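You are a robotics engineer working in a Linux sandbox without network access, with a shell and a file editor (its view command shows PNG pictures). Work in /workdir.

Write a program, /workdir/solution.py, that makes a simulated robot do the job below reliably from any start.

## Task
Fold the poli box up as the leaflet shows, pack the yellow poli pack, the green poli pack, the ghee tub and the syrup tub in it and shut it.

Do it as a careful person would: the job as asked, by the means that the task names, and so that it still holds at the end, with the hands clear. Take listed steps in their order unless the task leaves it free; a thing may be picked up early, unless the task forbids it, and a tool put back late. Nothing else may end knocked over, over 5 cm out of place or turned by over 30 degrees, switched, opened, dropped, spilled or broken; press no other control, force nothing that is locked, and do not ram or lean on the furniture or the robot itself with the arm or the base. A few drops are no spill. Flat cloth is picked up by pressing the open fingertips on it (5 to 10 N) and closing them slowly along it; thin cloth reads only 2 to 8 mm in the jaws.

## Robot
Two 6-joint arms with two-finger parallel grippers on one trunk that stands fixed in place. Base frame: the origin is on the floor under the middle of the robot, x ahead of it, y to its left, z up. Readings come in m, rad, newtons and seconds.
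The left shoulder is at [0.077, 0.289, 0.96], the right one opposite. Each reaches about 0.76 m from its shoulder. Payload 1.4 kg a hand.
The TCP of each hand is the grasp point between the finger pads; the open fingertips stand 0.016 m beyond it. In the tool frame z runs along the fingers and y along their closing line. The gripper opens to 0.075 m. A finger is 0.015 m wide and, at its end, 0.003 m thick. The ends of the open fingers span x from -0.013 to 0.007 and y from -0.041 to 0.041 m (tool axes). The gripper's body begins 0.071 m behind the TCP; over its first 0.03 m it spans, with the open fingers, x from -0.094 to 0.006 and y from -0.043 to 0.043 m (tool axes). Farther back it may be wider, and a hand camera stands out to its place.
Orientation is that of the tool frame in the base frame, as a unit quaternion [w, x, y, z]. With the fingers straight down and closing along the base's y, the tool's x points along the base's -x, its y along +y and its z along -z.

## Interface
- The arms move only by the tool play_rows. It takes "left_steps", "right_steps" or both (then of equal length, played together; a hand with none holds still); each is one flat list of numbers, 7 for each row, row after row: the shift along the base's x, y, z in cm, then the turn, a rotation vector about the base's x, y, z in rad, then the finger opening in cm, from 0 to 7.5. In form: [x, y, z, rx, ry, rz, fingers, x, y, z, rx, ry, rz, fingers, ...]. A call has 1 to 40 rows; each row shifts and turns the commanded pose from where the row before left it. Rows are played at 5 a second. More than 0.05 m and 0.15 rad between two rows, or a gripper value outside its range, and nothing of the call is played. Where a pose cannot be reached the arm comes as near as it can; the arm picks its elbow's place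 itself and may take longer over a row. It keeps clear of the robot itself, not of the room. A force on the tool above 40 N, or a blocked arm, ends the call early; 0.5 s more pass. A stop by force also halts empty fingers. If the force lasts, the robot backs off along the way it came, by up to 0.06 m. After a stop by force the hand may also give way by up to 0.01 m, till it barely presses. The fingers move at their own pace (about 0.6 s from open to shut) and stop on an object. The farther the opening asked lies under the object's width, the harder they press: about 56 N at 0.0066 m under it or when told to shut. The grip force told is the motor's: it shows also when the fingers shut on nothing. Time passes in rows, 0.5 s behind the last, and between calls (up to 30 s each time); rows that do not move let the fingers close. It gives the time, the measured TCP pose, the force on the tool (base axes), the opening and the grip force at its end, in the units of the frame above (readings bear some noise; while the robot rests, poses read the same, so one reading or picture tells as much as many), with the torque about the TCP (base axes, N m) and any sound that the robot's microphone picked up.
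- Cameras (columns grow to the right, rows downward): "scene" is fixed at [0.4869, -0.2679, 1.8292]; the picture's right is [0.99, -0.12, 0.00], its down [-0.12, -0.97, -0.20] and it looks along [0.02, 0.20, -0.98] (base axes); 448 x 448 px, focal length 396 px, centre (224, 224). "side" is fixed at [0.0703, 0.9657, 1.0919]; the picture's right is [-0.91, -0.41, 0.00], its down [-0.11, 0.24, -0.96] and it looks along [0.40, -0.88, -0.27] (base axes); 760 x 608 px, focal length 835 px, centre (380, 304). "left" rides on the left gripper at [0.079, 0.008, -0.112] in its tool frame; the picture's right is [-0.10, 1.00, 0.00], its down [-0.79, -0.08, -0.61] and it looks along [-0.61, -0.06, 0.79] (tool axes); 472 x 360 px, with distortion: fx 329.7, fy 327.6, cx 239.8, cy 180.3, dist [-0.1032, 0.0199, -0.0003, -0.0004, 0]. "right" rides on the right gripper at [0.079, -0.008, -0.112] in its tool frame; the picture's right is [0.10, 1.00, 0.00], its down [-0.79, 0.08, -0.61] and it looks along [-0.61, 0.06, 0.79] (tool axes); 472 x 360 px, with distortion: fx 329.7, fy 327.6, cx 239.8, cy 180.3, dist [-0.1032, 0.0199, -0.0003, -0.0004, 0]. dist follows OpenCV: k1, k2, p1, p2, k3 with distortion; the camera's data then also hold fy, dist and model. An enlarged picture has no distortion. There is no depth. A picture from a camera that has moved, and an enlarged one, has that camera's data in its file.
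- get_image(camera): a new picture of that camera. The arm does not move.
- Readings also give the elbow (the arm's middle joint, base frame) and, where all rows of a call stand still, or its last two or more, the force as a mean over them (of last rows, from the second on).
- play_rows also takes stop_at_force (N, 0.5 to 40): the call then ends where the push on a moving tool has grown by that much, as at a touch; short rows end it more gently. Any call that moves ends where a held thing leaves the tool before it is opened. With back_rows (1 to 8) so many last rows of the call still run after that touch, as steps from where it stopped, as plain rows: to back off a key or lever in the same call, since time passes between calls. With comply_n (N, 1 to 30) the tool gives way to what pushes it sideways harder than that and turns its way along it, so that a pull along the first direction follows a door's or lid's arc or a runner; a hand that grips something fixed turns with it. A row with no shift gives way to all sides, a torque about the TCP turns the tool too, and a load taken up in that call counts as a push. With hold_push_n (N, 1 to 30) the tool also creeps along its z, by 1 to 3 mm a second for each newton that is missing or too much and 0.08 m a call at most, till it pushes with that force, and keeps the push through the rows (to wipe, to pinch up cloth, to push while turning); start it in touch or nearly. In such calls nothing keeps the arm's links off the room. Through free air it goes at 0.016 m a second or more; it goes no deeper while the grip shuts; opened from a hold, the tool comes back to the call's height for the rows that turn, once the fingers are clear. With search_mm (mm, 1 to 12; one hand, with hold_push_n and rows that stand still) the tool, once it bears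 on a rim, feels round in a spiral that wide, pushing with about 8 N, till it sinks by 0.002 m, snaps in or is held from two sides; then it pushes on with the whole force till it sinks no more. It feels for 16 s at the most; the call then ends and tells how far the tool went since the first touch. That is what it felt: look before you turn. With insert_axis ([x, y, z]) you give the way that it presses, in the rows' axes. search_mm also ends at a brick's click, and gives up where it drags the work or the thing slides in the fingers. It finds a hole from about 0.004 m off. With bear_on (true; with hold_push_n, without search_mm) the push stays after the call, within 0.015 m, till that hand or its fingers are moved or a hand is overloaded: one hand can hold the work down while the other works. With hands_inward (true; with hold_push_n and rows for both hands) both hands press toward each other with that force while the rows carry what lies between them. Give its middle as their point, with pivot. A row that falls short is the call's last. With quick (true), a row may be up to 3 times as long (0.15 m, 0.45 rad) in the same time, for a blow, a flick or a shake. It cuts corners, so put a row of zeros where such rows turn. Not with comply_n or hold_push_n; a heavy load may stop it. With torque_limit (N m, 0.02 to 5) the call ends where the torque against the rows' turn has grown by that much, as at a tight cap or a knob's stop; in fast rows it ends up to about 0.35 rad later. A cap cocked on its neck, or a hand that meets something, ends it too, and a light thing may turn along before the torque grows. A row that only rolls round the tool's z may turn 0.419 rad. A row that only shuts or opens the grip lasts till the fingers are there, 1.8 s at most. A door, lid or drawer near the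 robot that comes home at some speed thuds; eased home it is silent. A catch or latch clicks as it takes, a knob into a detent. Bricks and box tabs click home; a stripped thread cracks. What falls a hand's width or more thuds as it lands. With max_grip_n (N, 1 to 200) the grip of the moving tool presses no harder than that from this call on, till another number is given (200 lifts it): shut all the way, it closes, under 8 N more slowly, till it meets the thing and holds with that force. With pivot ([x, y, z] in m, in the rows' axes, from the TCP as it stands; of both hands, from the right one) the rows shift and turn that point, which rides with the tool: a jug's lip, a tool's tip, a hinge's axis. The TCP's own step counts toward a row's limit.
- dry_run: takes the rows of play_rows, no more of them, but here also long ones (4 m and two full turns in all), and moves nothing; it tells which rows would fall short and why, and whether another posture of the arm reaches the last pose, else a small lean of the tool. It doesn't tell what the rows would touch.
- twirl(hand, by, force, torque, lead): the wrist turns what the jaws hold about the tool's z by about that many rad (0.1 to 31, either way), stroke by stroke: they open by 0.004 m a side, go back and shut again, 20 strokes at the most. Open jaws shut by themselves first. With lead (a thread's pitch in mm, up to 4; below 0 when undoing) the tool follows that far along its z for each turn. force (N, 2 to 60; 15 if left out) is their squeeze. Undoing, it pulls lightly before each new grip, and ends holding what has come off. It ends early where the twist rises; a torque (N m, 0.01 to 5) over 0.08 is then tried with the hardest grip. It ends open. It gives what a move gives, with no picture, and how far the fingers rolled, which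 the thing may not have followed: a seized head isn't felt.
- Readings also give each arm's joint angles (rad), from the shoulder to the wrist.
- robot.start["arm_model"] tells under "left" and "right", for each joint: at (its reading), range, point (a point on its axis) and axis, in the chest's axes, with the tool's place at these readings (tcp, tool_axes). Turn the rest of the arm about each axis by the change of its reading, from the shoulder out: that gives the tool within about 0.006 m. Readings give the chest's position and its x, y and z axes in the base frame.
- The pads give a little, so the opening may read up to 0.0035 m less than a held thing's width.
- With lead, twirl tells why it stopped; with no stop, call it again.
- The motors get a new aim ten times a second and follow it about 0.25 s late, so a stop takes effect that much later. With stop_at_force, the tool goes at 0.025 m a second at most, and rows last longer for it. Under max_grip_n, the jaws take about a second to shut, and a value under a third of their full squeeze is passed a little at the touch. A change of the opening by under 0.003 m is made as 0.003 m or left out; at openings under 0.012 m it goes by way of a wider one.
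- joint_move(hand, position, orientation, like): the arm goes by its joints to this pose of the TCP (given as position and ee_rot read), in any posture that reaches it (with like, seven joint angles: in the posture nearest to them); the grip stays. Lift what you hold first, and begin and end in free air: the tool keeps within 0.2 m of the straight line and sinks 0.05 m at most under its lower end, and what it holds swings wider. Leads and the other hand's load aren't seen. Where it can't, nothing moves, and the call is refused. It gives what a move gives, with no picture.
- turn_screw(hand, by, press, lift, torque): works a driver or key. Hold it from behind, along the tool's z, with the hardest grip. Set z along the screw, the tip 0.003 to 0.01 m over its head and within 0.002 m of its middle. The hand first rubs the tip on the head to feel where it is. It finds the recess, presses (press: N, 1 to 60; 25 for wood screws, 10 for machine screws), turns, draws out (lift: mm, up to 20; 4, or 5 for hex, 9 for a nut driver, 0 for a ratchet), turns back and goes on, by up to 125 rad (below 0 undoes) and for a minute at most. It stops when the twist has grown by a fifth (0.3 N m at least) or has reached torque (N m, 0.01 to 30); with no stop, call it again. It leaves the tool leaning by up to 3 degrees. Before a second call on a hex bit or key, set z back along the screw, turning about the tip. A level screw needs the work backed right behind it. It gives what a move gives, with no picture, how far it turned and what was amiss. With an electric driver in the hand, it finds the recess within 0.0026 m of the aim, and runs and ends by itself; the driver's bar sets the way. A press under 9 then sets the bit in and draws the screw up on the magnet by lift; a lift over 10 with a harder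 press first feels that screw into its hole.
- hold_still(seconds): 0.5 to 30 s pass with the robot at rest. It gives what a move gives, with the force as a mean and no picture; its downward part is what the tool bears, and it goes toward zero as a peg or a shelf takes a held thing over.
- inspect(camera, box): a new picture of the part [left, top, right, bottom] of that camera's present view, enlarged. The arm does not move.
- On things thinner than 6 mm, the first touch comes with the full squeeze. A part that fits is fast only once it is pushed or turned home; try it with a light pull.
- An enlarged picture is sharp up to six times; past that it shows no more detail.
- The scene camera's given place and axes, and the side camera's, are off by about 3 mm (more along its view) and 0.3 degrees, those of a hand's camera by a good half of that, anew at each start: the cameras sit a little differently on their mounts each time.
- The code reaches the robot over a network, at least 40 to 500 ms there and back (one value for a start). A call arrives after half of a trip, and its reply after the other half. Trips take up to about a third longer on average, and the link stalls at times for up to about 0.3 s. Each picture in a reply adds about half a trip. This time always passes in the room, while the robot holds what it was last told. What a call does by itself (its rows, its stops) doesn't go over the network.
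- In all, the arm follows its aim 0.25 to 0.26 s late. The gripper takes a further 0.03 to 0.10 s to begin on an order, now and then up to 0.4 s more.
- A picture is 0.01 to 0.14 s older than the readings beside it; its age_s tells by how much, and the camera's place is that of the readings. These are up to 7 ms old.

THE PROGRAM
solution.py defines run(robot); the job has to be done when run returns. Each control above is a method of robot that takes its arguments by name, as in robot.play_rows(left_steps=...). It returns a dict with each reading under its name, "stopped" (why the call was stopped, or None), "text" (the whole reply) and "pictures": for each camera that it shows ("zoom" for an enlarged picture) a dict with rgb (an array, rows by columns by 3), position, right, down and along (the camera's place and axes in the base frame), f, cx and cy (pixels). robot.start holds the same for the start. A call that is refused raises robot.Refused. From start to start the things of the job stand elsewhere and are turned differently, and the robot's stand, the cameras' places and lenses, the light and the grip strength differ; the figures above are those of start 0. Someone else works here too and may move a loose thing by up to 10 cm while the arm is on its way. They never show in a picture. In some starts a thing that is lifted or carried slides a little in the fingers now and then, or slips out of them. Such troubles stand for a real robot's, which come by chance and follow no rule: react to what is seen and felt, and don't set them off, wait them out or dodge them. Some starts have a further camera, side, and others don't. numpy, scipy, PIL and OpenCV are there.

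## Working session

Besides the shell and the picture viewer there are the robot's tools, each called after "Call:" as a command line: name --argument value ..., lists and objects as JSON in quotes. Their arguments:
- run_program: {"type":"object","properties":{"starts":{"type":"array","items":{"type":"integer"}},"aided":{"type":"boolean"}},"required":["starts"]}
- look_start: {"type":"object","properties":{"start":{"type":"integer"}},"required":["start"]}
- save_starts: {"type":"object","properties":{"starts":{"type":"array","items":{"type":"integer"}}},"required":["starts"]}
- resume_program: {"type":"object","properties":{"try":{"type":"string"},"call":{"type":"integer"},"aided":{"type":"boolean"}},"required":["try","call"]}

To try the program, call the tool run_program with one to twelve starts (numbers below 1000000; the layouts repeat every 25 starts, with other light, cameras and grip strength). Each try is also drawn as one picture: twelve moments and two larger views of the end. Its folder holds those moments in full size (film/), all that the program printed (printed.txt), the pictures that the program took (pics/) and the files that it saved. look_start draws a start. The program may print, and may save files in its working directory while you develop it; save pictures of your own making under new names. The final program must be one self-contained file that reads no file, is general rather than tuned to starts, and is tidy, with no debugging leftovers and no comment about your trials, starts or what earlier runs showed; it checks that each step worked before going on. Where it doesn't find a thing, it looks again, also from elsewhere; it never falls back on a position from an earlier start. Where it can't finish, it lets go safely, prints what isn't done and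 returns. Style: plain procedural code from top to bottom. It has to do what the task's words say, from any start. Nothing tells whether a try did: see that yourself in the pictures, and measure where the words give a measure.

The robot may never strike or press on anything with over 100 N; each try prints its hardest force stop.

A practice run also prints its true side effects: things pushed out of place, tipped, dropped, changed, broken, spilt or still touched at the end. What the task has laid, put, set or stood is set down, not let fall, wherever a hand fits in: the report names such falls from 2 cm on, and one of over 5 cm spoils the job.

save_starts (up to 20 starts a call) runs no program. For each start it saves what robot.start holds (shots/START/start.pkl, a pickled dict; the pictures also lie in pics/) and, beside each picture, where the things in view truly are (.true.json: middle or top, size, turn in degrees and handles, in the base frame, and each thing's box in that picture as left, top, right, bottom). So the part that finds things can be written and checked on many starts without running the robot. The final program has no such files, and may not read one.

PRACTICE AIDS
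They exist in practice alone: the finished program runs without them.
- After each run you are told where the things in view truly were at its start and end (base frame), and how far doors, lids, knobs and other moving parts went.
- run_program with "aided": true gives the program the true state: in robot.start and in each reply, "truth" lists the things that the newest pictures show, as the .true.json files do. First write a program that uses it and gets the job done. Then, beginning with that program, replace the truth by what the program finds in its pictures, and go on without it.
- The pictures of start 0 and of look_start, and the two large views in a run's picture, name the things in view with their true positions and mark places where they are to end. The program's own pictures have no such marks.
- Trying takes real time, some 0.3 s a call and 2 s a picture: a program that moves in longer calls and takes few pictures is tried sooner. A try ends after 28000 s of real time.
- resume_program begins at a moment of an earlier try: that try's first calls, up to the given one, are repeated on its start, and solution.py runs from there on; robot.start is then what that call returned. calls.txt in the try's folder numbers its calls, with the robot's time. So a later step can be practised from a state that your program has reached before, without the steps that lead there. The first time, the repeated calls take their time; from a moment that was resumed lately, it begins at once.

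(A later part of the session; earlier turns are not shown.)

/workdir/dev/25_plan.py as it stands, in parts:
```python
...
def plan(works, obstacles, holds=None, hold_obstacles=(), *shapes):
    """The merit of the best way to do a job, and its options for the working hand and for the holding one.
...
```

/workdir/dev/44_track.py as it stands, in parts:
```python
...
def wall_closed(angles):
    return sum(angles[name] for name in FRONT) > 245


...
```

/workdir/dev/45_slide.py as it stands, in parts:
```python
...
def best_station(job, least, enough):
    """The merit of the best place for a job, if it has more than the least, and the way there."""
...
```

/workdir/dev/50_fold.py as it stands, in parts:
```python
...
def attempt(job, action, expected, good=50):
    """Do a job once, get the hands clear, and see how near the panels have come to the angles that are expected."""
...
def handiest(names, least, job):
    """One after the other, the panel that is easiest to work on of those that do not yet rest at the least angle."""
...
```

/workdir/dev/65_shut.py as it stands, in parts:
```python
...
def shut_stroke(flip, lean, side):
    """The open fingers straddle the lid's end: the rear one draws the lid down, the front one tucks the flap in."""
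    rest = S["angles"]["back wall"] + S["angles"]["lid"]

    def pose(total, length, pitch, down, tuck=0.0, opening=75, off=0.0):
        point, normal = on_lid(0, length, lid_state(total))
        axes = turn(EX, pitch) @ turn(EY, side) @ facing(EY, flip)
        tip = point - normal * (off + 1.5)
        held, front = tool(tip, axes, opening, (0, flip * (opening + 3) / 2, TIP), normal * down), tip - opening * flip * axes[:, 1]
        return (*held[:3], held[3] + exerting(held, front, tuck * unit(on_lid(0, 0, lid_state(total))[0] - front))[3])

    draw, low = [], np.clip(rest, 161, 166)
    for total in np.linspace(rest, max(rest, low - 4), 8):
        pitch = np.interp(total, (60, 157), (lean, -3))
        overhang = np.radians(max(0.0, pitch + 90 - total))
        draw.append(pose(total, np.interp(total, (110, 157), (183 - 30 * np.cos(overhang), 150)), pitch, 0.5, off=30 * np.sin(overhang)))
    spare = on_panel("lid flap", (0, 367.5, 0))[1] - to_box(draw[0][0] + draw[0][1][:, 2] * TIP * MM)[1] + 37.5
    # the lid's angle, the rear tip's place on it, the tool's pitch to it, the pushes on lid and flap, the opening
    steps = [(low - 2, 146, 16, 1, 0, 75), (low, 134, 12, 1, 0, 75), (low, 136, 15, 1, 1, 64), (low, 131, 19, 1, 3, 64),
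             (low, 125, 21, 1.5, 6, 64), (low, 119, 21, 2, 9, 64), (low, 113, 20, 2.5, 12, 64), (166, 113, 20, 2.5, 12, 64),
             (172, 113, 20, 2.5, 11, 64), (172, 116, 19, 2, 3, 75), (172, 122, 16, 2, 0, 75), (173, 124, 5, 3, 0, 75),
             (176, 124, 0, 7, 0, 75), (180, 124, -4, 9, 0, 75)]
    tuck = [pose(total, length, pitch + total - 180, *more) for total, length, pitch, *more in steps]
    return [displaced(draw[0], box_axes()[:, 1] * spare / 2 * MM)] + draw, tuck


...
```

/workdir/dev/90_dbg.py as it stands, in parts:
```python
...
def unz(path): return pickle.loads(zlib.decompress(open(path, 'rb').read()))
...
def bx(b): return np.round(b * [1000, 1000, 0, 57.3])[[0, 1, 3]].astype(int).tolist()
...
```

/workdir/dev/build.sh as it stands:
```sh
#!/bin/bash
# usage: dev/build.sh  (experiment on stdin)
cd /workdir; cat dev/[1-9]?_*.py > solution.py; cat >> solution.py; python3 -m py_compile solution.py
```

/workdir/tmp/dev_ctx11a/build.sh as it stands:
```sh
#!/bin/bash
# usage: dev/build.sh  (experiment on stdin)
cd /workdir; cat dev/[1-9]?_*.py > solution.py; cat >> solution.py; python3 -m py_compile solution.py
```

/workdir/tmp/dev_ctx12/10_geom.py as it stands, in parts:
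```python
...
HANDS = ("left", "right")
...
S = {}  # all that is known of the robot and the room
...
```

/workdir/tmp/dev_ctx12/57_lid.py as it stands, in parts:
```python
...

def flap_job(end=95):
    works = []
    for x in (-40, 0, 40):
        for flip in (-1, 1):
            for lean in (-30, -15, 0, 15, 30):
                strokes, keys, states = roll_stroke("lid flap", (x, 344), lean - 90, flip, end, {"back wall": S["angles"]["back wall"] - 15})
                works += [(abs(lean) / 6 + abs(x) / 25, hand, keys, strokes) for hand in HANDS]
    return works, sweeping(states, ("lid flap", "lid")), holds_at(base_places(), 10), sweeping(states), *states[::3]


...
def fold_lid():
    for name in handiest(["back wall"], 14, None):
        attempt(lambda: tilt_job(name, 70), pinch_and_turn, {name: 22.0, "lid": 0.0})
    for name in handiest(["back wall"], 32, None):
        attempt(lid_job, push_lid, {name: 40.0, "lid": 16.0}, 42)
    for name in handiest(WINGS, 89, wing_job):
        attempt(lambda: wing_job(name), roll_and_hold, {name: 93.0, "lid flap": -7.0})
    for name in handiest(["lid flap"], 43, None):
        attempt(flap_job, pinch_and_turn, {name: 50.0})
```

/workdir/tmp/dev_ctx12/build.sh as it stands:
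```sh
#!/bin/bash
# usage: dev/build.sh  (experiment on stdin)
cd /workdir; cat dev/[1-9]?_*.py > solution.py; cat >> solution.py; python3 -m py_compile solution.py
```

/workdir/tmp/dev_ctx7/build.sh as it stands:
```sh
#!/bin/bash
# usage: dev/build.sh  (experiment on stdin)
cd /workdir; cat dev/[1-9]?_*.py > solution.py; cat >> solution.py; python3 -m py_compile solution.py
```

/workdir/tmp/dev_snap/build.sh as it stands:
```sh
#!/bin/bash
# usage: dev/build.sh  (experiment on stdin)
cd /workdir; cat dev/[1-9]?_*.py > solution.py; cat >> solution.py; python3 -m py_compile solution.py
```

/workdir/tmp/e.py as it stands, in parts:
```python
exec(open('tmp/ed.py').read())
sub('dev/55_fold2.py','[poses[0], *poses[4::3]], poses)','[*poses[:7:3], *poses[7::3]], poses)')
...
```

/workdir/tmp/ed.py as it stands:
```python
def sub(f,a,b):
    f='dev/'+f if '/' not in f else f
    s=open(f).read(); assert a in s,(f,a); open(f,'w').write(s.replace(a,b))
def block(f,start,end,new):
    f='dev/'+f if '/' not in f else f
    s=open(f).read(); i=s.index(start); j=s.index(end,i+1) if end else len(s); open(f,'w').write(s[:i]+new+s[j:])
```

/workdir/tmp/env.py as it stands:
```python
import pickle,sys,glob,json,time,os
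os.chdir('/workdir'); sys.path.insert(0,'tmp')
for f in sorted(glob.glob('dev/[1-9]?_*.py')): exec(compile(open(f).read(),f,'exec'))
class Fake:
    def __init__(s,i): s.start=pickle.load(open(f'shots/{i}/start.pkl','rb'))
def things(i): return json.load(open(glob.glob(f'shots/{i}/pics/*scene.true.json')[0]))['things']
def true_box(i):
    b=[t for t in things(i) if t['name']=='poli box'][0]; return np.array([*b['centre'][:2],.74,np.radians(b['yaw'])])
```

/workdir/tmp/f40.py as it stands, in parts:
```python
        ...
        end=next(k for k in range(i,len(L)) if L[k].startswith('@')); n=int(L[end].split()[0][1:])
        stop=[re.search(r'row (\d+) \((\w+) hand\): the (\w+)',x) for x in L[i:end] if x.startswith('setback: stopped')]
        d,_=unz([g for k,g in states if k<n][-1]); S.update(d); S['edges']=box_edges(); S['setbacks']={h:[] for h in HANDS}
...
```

```bash
cd /workdir; tmp/P runs/112_start127/log.txt
```

```text
pinch_and_turn LF=71
 slide box [309, 79, 178] -> [349, 99, 188]
 see box #554 q0.88 d[-9, -1, 0] err[1, 0, 0] 
 ready [340, 98, 188] merit 59 r c5 [0, 274, 165] t30 r13 None cpu 4
 see box #565 q0.91 d[0, 0, 0] err[1, -1, 0] LF=69(68)
@565 done t=1991 real=41
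shut_lid BW=88 L=93 LF=87
 slide box [340, 97, 188] -> [360, 157, 168]
 see box #575 q0.93 d[-4, -5, 2] err[2, 0, 0] 
 ready [356, 153, 170] merit 51 l c5 [0, 136, 187] t10 r35 r c3 [0, 103, 38] t26 r44 cpu 4
 peek #585 l lag [ 3 -4 -1] -1d F [-1 2 0] r lag [4 1 4] -0d F [-17 -15 0] | LF=68 BW=90 L=69 B=([2, 0, 0], 0, 0)
 peek #588 l lag [ 4 -4 0] -1d F [-3 2 0] r lag [5 1 2] +0d F [-14 -13 0] | BW=90 LF=68 L=71 B=([2, 0, 0], 0, 0)
 peek #591 l lag [ 3 3 -1] +1d F [-3 1 0] r lag [ 5 -1 1] -0d F [-11 -10 1] | BW=90 LF=68 L=69 B=([2, 0, 0], 0, 0)
 peek #594 l lag [4 4 1] +1d F [-4 3 -1] r lag [ 5 -2 0] -0d F [-17 -18 1] | BW=90 LF=82 L=69 B=([2, 0, 0], 0, 0)
 peek #597 l lag [ 5 5 -1] +1d F [-6 5 -1] r lag [ 3 -4 0] -1d F [-17 -20 1] | BW=90 LF=109 L=70 B=([2, -3, 0], 1, 0)
 peek #600 l lag [6 0 0] -1d F [-5 7 -3] r lag [ 3 -5 1] -1d F [-14 -19 1] | BW=90 LF=111 L=70 B=([1, -3, 0], 1, 0)
 peek #603 l lag [ 6 -5 0] -1d F [-3 12 -5] r lag [ 4 -4 1] -0d F [-17 -25 1] | BW=89 LF=110 L=72 B=([1, -3, 0], 1, 0)
 peek #606 l lag [ 6 -6 0] -2d F [-4 12 -4] r lag [ 5 -4 2] -0d F [-11 -20 1] | BW=89 LF=110 L=76 B=([1, -3, 0], 1, 0)
 peek #609 l lag [ 6 -5 -1] -1d F [-3 12 -2] r lag [ 4 -3 1] -0d F [-13 -21 1] | BW=89 LF=110 L=84 B=([1, -3, 0], 1, 0)
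 peek #612 l lag [ 7 3 -1] +1d F [-3 3 -1] r lag [ 0 -8 1] -2d F [-11 -12 1] | BW=90 LF=101 L=82 B=([1, -4, 0], 2, 0)
 peek #615 l lag [ 5 -1 0] +0d F [-2 1 -2] r lag [5 2 1] +0d F [-12 -10 0] | BW=89 LF=94 L=82 B=([1, -5, 0], 2, 0)
 peek #618 l lag [ 6 -3 -3] -0d F [-3 1 -1] r lag [ 7 3 -1] +1d F [-15 -14 1] | BW=90 LF=94 L=84 B=([1, -5, 0], 2, 0)
 peek #621 l lag [ 10 -7 -10] -1d F [-6 2 -1] r lag [6 3 0] +0d F [-15 -13 1] | BW=89 LF=89 L=91 B=([1, -5, 0], 2, 0)
 peek #624 l lag [11 -6 -5] -1d F [-4 2 -6] r lag [6 1 1] +0d F [-14 -12 1] | BW=89 LF=87 L=93 B=([1, -5, 0], 2, 0)
tuck True
 peek pressed #625 l lag [11 -6 -5] -1d F [-4 2 -6] | BW=89 LF=87 L=93 B=([1, -5, 0], 2, 0)
 peek C #630 l lag [ 5 -6 -2] -1d F [-4 3 1] | BW=89 LF=87 L=93 B=([1, -5, 0], 2, 0)
 see box #635 q0.95 d[1, 4, 3] err[1, -1, 0] BW=89 L=94 LF=87
@635 done t=2102 real=131
 see box #636 q0.95 d[0, 0, 0] err[2, -1, 0] BW=89 L=94 LF=87
```

```bash
cd /workdir && python3 - <<'E'
exec(open('tmp/ed.py').read())
sub('dev/57_lid.py','def flap_job(end=95):','def flap_job(end=124):')
sub('dev/57_lid.py','''handiest(["lid flap"], 43, None):
        attempt(flap_job, pinch_and_turn, {name: 50.0})''','''handiest(["lid flap"], 55, None):
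        attempt(flap_job, pinch_and_turn, {name: 64.0}, 44)''')
sub('dev/65_shut.py','''(low, 125, 21, 1.5, 6, 64), (low, 119, 21, 2, 9, 64), (low, 113, 20, 2.5, 12, 64), (166, 113, 20, 2.5, 12, 64),
             (172, 113, 20, 2.5, 11, 64),''','''(low, 125, 21, 1.5, 6, 64), (low, 119, 21, 2, 8, 64), (low, 113, 20, 2.5, 10, 64), (166, 113, 20, 2.5, 10, 64),
             (172, 113, 20, 2.5, 9, 64),''')
E
sed -n '/^def tilt_job/,$p' dev/55_fold2.py; cat tmp/allideal.sh
```

```text
def tilt_job(wall, end):
    works = []
    for name in SIDES:
        for y in (-10, 25, 45, 65):
            for flip in (-1, 1):
                for lean in (0, 12, 24, 35, 46, 58):
                    come, fold, back, go = strokes = tilt_stroke(name, y, lean, flip, end)
                    keys = come[:2] + fold[1::2] + back[4:5] + go
                    works += [(abs(lean - abs(end) / 2) / 8, hand, keys, strokes) for hand in HANDS]
    rest = {wall: springs_back_to(abs(end) - 5)}
    states = [{}, {}] + [{"base": a, wall: abs(a)} for a in np.r_[np.linspace(0, end, 6)[1:], end / 2]] + [rest, rest]
    return works, sweeping(states, SIDES), None, [], *states[2::2]


def wall_end(x, front, top, inner):
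    """A point on the free edge of the inner wall, the wall's normal and the way out along it."""
    R, t = panel_frames({**S["angles"], "front wall": front, "wall top": top, "inner wall": inner})["inner wall"]
    return R @ [x, -198, 0] + t, R[:, 2], -R[:, 1]


def wall_roll_stroke(x, upright):
    """The inner finger takes the wall up and rolls it over, while the outer one comes down behind it and backs it up."""
    need = TORQUE * 180
    front, top, inner = (S["angles"][name] for name in ("front wall", "wall top", "inner wall"))

    def pose(front, top, inner, lever=np.inf, push=0.0, off=0.0):
        total = front + top + inner
        axes = turn(EX, np.interp(total, (190, 255), (15, 0))) @ upright
        end, normal, out = wall_end(x, front, top, inner)
        margin = min(np.interp(total, (150, 190), (19, 11)), end[2] - 3)
        tip = end - margin * (out if total > 90 else EZ) - 1.5 * (normal if total > 90 else EY) - EY * off
        opening = max(0.0, (tip[1] + 96.5 + np.interp(total, (190, 230), (5, 0))) / abs(axes[1, 1]))
        force = normal * need / (lever - margin * (total > 90)) - out * push - EZ * np.interp(total, (205, 240), (0, 9))
        at = pad_corner(axes, np.sign(upright[1, 1]), opening + 3) - EZ * 1.5
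        backing = max(0.0, (1.25 * need + np.cross(tip - [x, -96.5, 1.5], force)[0]) / 45) * (total > 190)
        pose = tool(tip, axes, opening, at, force)
        return (*pose[:3], pose[3] + tool(tip, axes, opening, at + axes.T @ ([x, -98, 46] - tip), EY * backing)[3])

    def behind(angle, push, off=0.0):
        """If the wall is rolled already, the outer finger puts it upright."""
        axes, R = turn(EX, 15) @ upright, turn(EX, -angle)
        corner = R @ [x, -48, -1.5] + [0, -96.5 - off, 1.5]
        return tool(corner, axes, 70, (0, -35 * np.sign(upright[1, 1]), TIP - 10), R[:, 2] * push * need / 48)

    if front + top + inner > 100:
        stroke = [behind(front, 0, 14)] + [behind(front + (90 - front) * s, s) for s in np.linspace(0, 1, 6)]
        top, inner = min(top, 70), min(inner, 55)
        stroke.append(displaced(pose(90, top, inner), EZ * 0.01))
    else:
        stroke = [pose(front, top, inner, off=14), pose(front, top, inner, push=2.5)]
        stroke += [pose(a, top + 7, inner + 6, 100, np.interp(a, (20, 60), (3, 1))) for a in np.linspace(front + 13, 90, 6)]
    stroke += [pose(90, a, inner + 11, 59, 2) for a in np.linspace(top + 15, 90, 6)]
    return stroke + [pose(90, 90, a, 46.5) for a in np.linspace(inner + 24, 76, 6)]


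def wall_job():
    works = []
    for x in (-20, 0, 20):
        for flip in (-1, 1):
            for lean in (-35, -22, -10, 0, 10, 22, 35):
                poses = wall_roll_stroke(x, turn(EY, lean) @ facing(EY, flip))
                works += [(abs(lean) / 3 + abs(x) / 20, hand, [*poses[:7:3], *poses[7::3]], poses) for hand in HANDS]
    places = [(abs(x) / 30 + max(0, y - 30) / 8, x, y) for x in (-50, -25, 0, 25, 50) for y in (10, 35, 55, 70)]
    return works, panels((*FRONT, "left front ear", "right front ear")), holds_at(places, 14, (0, -3, 0)), panels()


def seat_job():
    works = []
    for flip in (-1, 1):
        for lean in (-30, -15, 0, 15, 30):
            axes = turn(EX, lean) @ facing(EX, flip)
            poses = [tool((0, -92, z + abs(lean) / 12), axes, 70, force=-EZ * force) for z, force in ((72, 0), (52, 0), (51, 24))]
            works += [(abs(lean) / 2, hand, poses, poses) for hand in HANDS]
    return works, panels(FRONT)


def squeeze_job():
    works = []
    for flip in (-1, 1):
        for lean in (-30, -15, 0, 15, 30):
            poses = [tool((0, -92, z), turn(EY, lean) @ facing(EY, flip), 40, force=-EZ * force) for z, force in ((75, 0), (14, 0), (14, 8))]
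            works += [(abs(lean) / 3, hand, poses, poses) for hand in HANDS]
    return works, panels((*FRONT, "left front ear", "right front ear"))


def close_wall(hand, pose):
    """Squeeze the rolled wall, with less and less load on the tabs, and bear on them again so that they catch in the slots."""
    p, R, _, load = pose
    for held, force in ((load, 40), (NO_LOAD, 200), (loaded(pose, EZ * 3)[3], 200)):
        if gap(hand) > 11:
            move(hand, (p, R, 0.0, held), rows=7, max_grip_n=force)
            play({hand: [(p, R, 0.0, held)] * 3})
    if not 6 < gap(hand) < 12:
        raise Setback("the front wall has not closed")
    move(hand, (p, R, 0.0, load), (p, R, 15.0, load), (p, R, 30.0, NO_LOAD), rows=3, max_grip_n=200)


def roll_wall(hand, stroke, hold):
    take_hold(hold)
    travel(hand, stroke[0], 70)
    work(hand, stroke[1:], hold)
    close_wall(hand, stroke[-1])


def squeeze_wall(hand, poses, hold):
    travel(hand, poses[0], 80, "box")
    move(hand, poses[1], step=8)
    close_wall(hand, poses[2])


def press_down(hand, poses, hold):
    travel(hand, poses[0], 80, "box")
    move(hand, *poses[1:], *poses[1::-1], step=5)


def fold_front():
    pressed = False
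    for _ in range(10):
        if sum(S["angles"][name] for name in FRONT) < 12:
            attempt(lambda: tilt_job("front wall", -55), pinch_and_turn, {"front wall": 20.0})
        elif not wall_closed(S["angles"]):
            attempt(wall_job, roll_wall, dict.fromkeys(FRONT, 90.0))
            pressed = False
        else:
            attempt(*((squeeze_job, squeeze_wall) if pressed else (seat_job, press_down)), dict.fromkeys(FRONT, 90.0))
            pressed = not pressed
            if S["clicks"] >= 2 and pressed:
                return
    raise Trouble("the front wall's tabs are not home")
#!/bin/bash
# usage: allideal.sh FIRST LAST layouts...
cd /workdir; export OMP_NUM_THREADS=1 SNAP=1; a=$1; b=$2; shift 2
rm -rf tmp/snap; mkdir tmp/snap; cp dev/[1-9]?_*.py tmp/snap/
printf '%s\n' "$@" | xargs -P ${P:-2} -I{} nice python3 tmp/ideal.py $a $b {} >/dev/null 2>&1
```

```bash
cd /workdir && python3 - <<'E'
exec(open('tmp/ed.py').read())
sub('dev/55_fold2.py','if S["clicks"] >= 2 and pressed:','if S["clicks"] >= 2 and pressed and wall_closed(S["angles"]):')
E
cat > tmp/flapchk.py <<'E'
exec(open('/workdir/tmp/env.py').read())
for R in sys.argv[1:]:
    fs=sorted(glob.glob(f'runs/{R}/state_*'),key=lambda f:int(f.split('_')[-1][:-4]))
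    f=None
    for g in fs:
        d=unz(g)[0]
        if d['angles']['lid flap']>30: break
        f=g
    else: continue
    S.update(unz(f)[0]); S['setbacks']={h:[] for h in HANDS}
    s=R
    for end in (95,124):
        t=time.time(); job=flap_job(end); m=plan(*job)[0]; b,path=(m,None) if m>50 else best_station(job,m+2,44)
        s+=' | %d here %.0f best %.0f %s'%(end,m,b,None if path is None else bx(path[-1]-S['box']))
    print(s,flush=True)
E
export OMP_NUM_THREADS=1; (python3 tmp/flapchk.py 107_start12{4,5,7,8,9} 101_start11{2,3,4} > tmp/f1.txt 2>&1 & python3 tmp/flapchk.py 107_start13{0,1,4,5} 101_start1{15,16,17,18,19,22,23} > tmp/f2.txt 2>&1; wait); cat tmp/f1.txt tmp/f2.txt
```

```text
107_start124 | 95 here 55 best 55 None | 124 here -inf best 62 [-60, -20, -40]
107_start125 | 95 here 62 best 62 None | 124 here -inf best 63 [-60, 40, -30]
107_start127 | 95 here 53 best 53 None | 124 here -inf best 62 [0, 20, 50]
107_start128 | 95 here 49 best 65 [0, 0, -20] | 124 here -inf best 61 [-20, 60, -40]
107_start129 | 95 here 57 best 57 None | 124 here -inf best 63 [-20, 20, -40]
101_start112 | 95 here -inf best 68 [-20, 20, -20] | 124 here -inf best 61 [-20, 20, -40]
101_start113 | 95 here 62 best 62 None | 124 here -inf best 62 [-40, 20, -30]
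101_start114 | 95 here 52 best 52 None | 124 here -inf best 62 [-40, 40, -40]
107_start130 | 95 here 51 best 51 None | 124 here -inf best 62 [0, 0, -60]
107_start131 | 95 here 56 best 56 None | 124 here -inf best 61 [-40, 40, 40]
107_start134 | 95 here 50 best 67 [0, 0, -20] | 124 here -inf best 62 [0, 20, -30]
107_start135 | 95 here 60 best 60 None | 124 here -inf best 62 [0, 20, -30]
101_start115 | 95 here 58 best 58 None | 124 here -inf best 61 [-40, 60, -30]
101_start116 | 95 here 56 best 56 None | 124 here -inf best 62 [-40, 40, -40]
101_start117 | 95 here 49 best 68 [-40, 60, -30] | 124 here -inf best 61 [-40, 60, -50]
101_start118 | 95 here 70 best 70 None | 124 here -inf best 63 [0, 20, -30]
101_start119 | 95 here 56 best 56 None | 124 here -inf best 63 [-40, 20, -30]
101_start122 | 95 here 50 best 68 [-20, -20, 20] | 124 here -inf best 62 [-20, 0, 50]
101_start123 | 95 here 53 best 53 None | 124 here -inf best 62 [-20, 0, 50]
```

```bash
cd /workdir && for r in runs/107_start* runs/101_start*; do echo "$(basename $r): $(grep -E '^(setback|while|tight|Stopped|Not tid)' $r/log.txt | sed -E 's/stopped in row [0-9]+ //; s/; the commanded.*//; s/the force on the tool passed its limit at//; s/setback: //' | cut -c1-40 | sort | uniq -c | tr -s ' ' | tr '\n' ';') $(grep -E '^[a-z_]+ [A-Z]+=' $r/log.txt | awk '{print $1}' | uniq -c | awk '{printf "%s%s ", substr($2,1,4), $1}')"; done | cut -c1-260; cat dev/52_pry.py
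```

```text
107_start124:  lift3 roll5 pinc1 roll1 pres1 pinc1 push1 roll2 pinc1 shut1 
107_start125:  lift2 roll5 pinc1 roll1 pres1 pinc1 push1 roll2 pinc1 shut1 
107_start126:  1 (left hand): 40 N (the readings are fro; 1 (right hand): 40 N (the readings are fr; 1 Not tidied up: the tray is not to be see; 1 Stopped, as the box is not to be seen - ; 1 the box has been moved; lift3 roll5 pinc1 roll1 
107_start127:  1 (left hand): 40 N (the readings are fro; 1 Not tidied up: the tray is not back in i; 1 Stopped, as the lid does not stay shut -; 4 there is no way to slide the box; lift4 roll4 pinc1 roll1 pres1 pinc1 push1 roll2 pinc1 shut6 
107_start128:  1 (left hand): the arm was blocked (hand o; 1 there is no room for it; lift3 roll6 pinc1 roll1 pres1 pinc1 push1 roll2 pinc1 shut1 
107_start129:  lift3 roll5 pinc1 roll1 pres1 pinc1 push1 roll2 pinc1 shut1 
107_start130:  lift2 roll4 pinc1 roll1 pres1 pinc1 push1 roll2 pinc1 shut1 
107_start131:  1 (right hand): the arm was blocked; lift3 roll4 pinc1 roll1 pres1 pinc1 push1 roll2 pinc1 shut2 
107_start132:  1 Stopped, as the left side will not stay ; 22 there is no room for it; lift12 
107_start133:  1 (right hand): 40 N (the readings are fr; 1 Stopped, as the front wall's tabs are no; 1 the front wall has not closed; lift3 roll4 pinc1 roll1 pres5 
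107_start134:  lift2 roll4 pinc1 roll2 pres1 pinc1 push1 roll2 pinc1 shut1 
107_start135:  5 (right hand): 40 N (the readings are fr; 1 Stopped, as the ghee tub is not packed -; lift2 roll4 pinc1 roll1 pres1 pinc1 push1 roll2 pinc1 
101_start112:  1 (left hand): 40 N (the readings are fro; lift3 roll4 pinc1 roll1 pres1 pinc1 push1 roll2 pinc1 shut1 
101_start113:  1 (right hand): the held thing left the to; 1 a pose was out of reach; 1 the pinch missed; lift3 roll4 pinc1 roll1 pres1 pinc1 push1 roll2 pinc1 shut4 
101_start114:  1 (left hand): the held thing left the too; lift3 roll4 pinc1 roll1 pres1 pinc1 push1 roll2 pinc1 shut1 
101_start115:  1 (left hand): 40 N (the readings are fro; 1 (left hand): the held thing left the too; 1 Stopped, as the lid does not stay shut -; lift2 roll5 pinc1 roll2 pres1 pinc1 push1 roll2 pinc1 shut6 
101_start116:  1 (left hand): 40 N (the readings are fro; 1 Not tidied up: the box is not to be seen; 1 Stopped, as the box is not to be seen - ; 1 no hand can take the tray farther; 1 the box has been moved; lift3 roll4 pinc1 roll1 pres1 pinc1 push1 roll2 pin
101_start117:  1 Stopped, as the lid does not stay shut -; 2 there is no room for it; lift2 roll4 pinc1 roll1 pres1 pinc1 push1 roll2 pinc1 shut6 
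101_start118:  1 there is no room for it; lift3 roll4 pinc1 roll1 pres1 pinc1 push1 roll2 pinc1 shut1 
101_start119:  lift3 roll5 pinc1 roll1 pres1 pinc1 push1 roll2 pinc1 shut1 
101_start120:  1 Not tidied up: the box is not to be seen; 1 Stopped, as the box is not to be seen - ; 1 the box has been moved; lift2 
101_start121:  1 (right hand): 40 N (the readings are fr; 1 Stopped, as the front wall's tabs are no; 3 a pose was out of reach; 2 the front wall has not closed; 3 while drawing back: a pose was out of re; lift2 roll4 pinc1 roll6 
101_start122:  lift3 roll6 pinc1 roll1 pres1 pinc1 push1 roll2 pinc1 shut2 
101_start123:  1 Stopped, as the lid does not stay shut -; 4 there is no room for it; lift3 roll4 pinc1 roll1 pres1 pinc1 push1 roll2 pinc1 shut6 


def ears_of(side):
    return [name for name in PANELS if PANELS[name][0] == side]


def pry_poses(name, y, upright):
    """One fingertip bears on the base by the crease, while the other is squeezed against the side's edge and takes it up."""
    _, point, axis, _ = PANELS[name]
    out = np.cross(EZ, axis)
    side = np.sign(upright[:, 1] @ out)

    def pose(angle, off=0.0, up=0.0, load=1.0, spread=0.0):
        tip = on_panel(name, [139.6 * out[0], y, 0], angle) + out * off
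        span = tip - [point[0] - 7 * out[0], y, CARD + angle / 28]
        axes, opening = turn(axis, np.degrees(np.arctan2(span[2], span @ out))) @ upright, np.linalg.norm(span)
        outer = turn(axis, angle) @ (EZ * min(angle / 13, 1) * TORQUE * 186 / 48 - out * 12) * (off == 0) - EZ * spread
        net = -(EZ * 20 + out * 4.5 * (off == 0)) * load
        return tool(tip - span + EZ * up, axes, opening, pad_corner(axes, -side, opening), net, np.cross(span * MM, outer))

    down = [pose(0, 6, up=12, load=0), pose(0, 6, load=0), pose(0, 6, spread=5)]
    lift = [pose(0, spread=5)] * 4 + [pose(0, spread=1)] + [pose(a) for a in np.linspace(3, 27, 9)]
    return down, lift, [pose(27, 6, load=0.8), pose(20, 10, up=6, load=0)]


def pry_job(name):
    works = []
    for y in (-55, 0, 55):
        for flip in (-1, 1):
            for lean in (-30, -15, 0, 15, 30):
                down, lift, away = strokes = pry_poses(name, y, turn(EX, lean) @ facing(EX, flip))
                works += [(abs(lean) / 2 + abs(y) / 30, hand, [down[0], lift[0], lift[-1], away[-1]], strokes) for hand in HANDS]
    return works, panels((name, *ears_of(name)))


def side_stroke(name, y, upright):
    """A pad goes under the edge of a side that stands off the table, takes it right over and lets it back."""
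    _, point, axis, _ = PANELS[name]
    out, rest = np.cross(EZ, axis), S["angles"][name]
    side = np.sign(upright[:, 1] @ out)

    def pose(angle, under, share=0.0, push=0.0, off=0.0, down=0.0):
        wedge, opening = np.interp(angle, (35, 110), (15, -12)), np.interp(angle, (95, 140), (75, 30))
        axes, M = turn(axis, -wedge) @ upright, turn(axis, angle)
        past = np.clip((angle + wedge - 85) / 10, 0, 1)
        tip = on_panel(name, [139.6 * out[0], y, 0], angle) - under * (turn(axis, max(angle, 90 - wedge)) @ out) + off * out
        torque = share * TORQUE * 186 * np.interp(angle, (40, 70, 135, 150), (1, 0.8, 0.9, 1.7))
        return tool(tip, axes, opening, pad_corner(axes, side, opening), M @ (EZ * torque / (48 - under * past) - out * push) - EZ * down)

    gap = min(49.5 * np.sin(np.radians(rest)), 15.0)
    stroke = [pose(rest, -12, off=11), pose(rest, gap, off=10, down=3 * (gap < 15)),
              pose(rest, gap, 0, 2, down=2 * (gap < 15)), pose(rest + 3, gap, 0.2, 4 * (gap < 15))]
    stroke += [pose(a, np.interp(a, (50, 85), (gap, 15)), min(1.0, (a - rest) / (rest / 0.62 + 13 - rest)), np.interp(a, (25, 55), (4, 2.5)))
               for a in np.linspace(rest + 13, OVERFOLD + 6, 12)]
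    return stroke + [pose(a, 15, (a - 90) / 85, 1) for a in (135, 115, 95)] + [pose(85, 4, off=12)]


def side_job(name):
    sign = np.sign(PANELS[name][1][0])
    works = []
    for y in (-70, -35, 0, 35, 70):
        for flip in (-1, 1):
            for lean in (-30, -15, 0, 15, 30):
                stroke = side_stroke(name, y, turn(EX, lean) @ facing(EX, flip))
                works += [(abs(lean) / 3 + abs(y) / 30, hand, [stroke[k] for k in (1, 4, 7, 10, 13, 15)], stroke) for hand in HANDS]
    places = [(max(0, -sign * x - 20) ** 2 / 90 + abs(y) / 40, x, y) for x in sign * np.array([-55, -35, -15]) for y in (-85, -55, -20, 20, 55, 85)]
    solids = panels() + panels(**{name: 120}) + panels(**{name: OVERFOLD})
    return works, panels((name, *ears_of(name))), holds_at(places, 15, (sign * 5, 0, 0)), solids


def pry(hand, strokes, hold):
    down, lift, away = strokes
    travel(hand, down[0], 70, "box")
    move(hand, *down[1:], step=6)
    play({hand: [(p, R, 0.0, load) for p, R, _, load in lift]}, max_grip_n=14)
    S["aim"][hand] = (*S["aim"][hand][:2], gap(hand), S["aim"][hand][3])
    move(hand, *away, step=10, max_grip_n=200)


def lift_side(hand, stroke, hold):
    take_hold(hold)
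    travel(hand, stroke[0], 60)
    work(hand, stroke[1:16], hold)
    S["reply"] = S["robot"].hold_still(seconds=25)
    work(hand, stroke[16:], hold, 8)


def fold_sides():
    for name in handiest(SIDES, 85, side_job):
        if S["angles"][name] < 12:
            S["angles"][name] = 0.0
            attempt(lambda: pry_job(name), pry, {})
            S["angles"][name] = 7.0
        attempt(lambda: side_job(name), lift_side, {name: 88.0, **dict.fromkeys(ears_of(name), -15.0)}, 42)
```

```bash
cd /workdir && dev/build.sh </dev/null && python3 -c "import ast;ast.parse(open('solution.py').read())" && python3 -m pyflakes solution.py 2>/dev/null | head; (setsid nohup tmp/allideal.sh 0 7 124 125 126 127 128 129 130 131 132 133 134 135 >/dev/null 2>&1 &)
```

```text
(no output)
```

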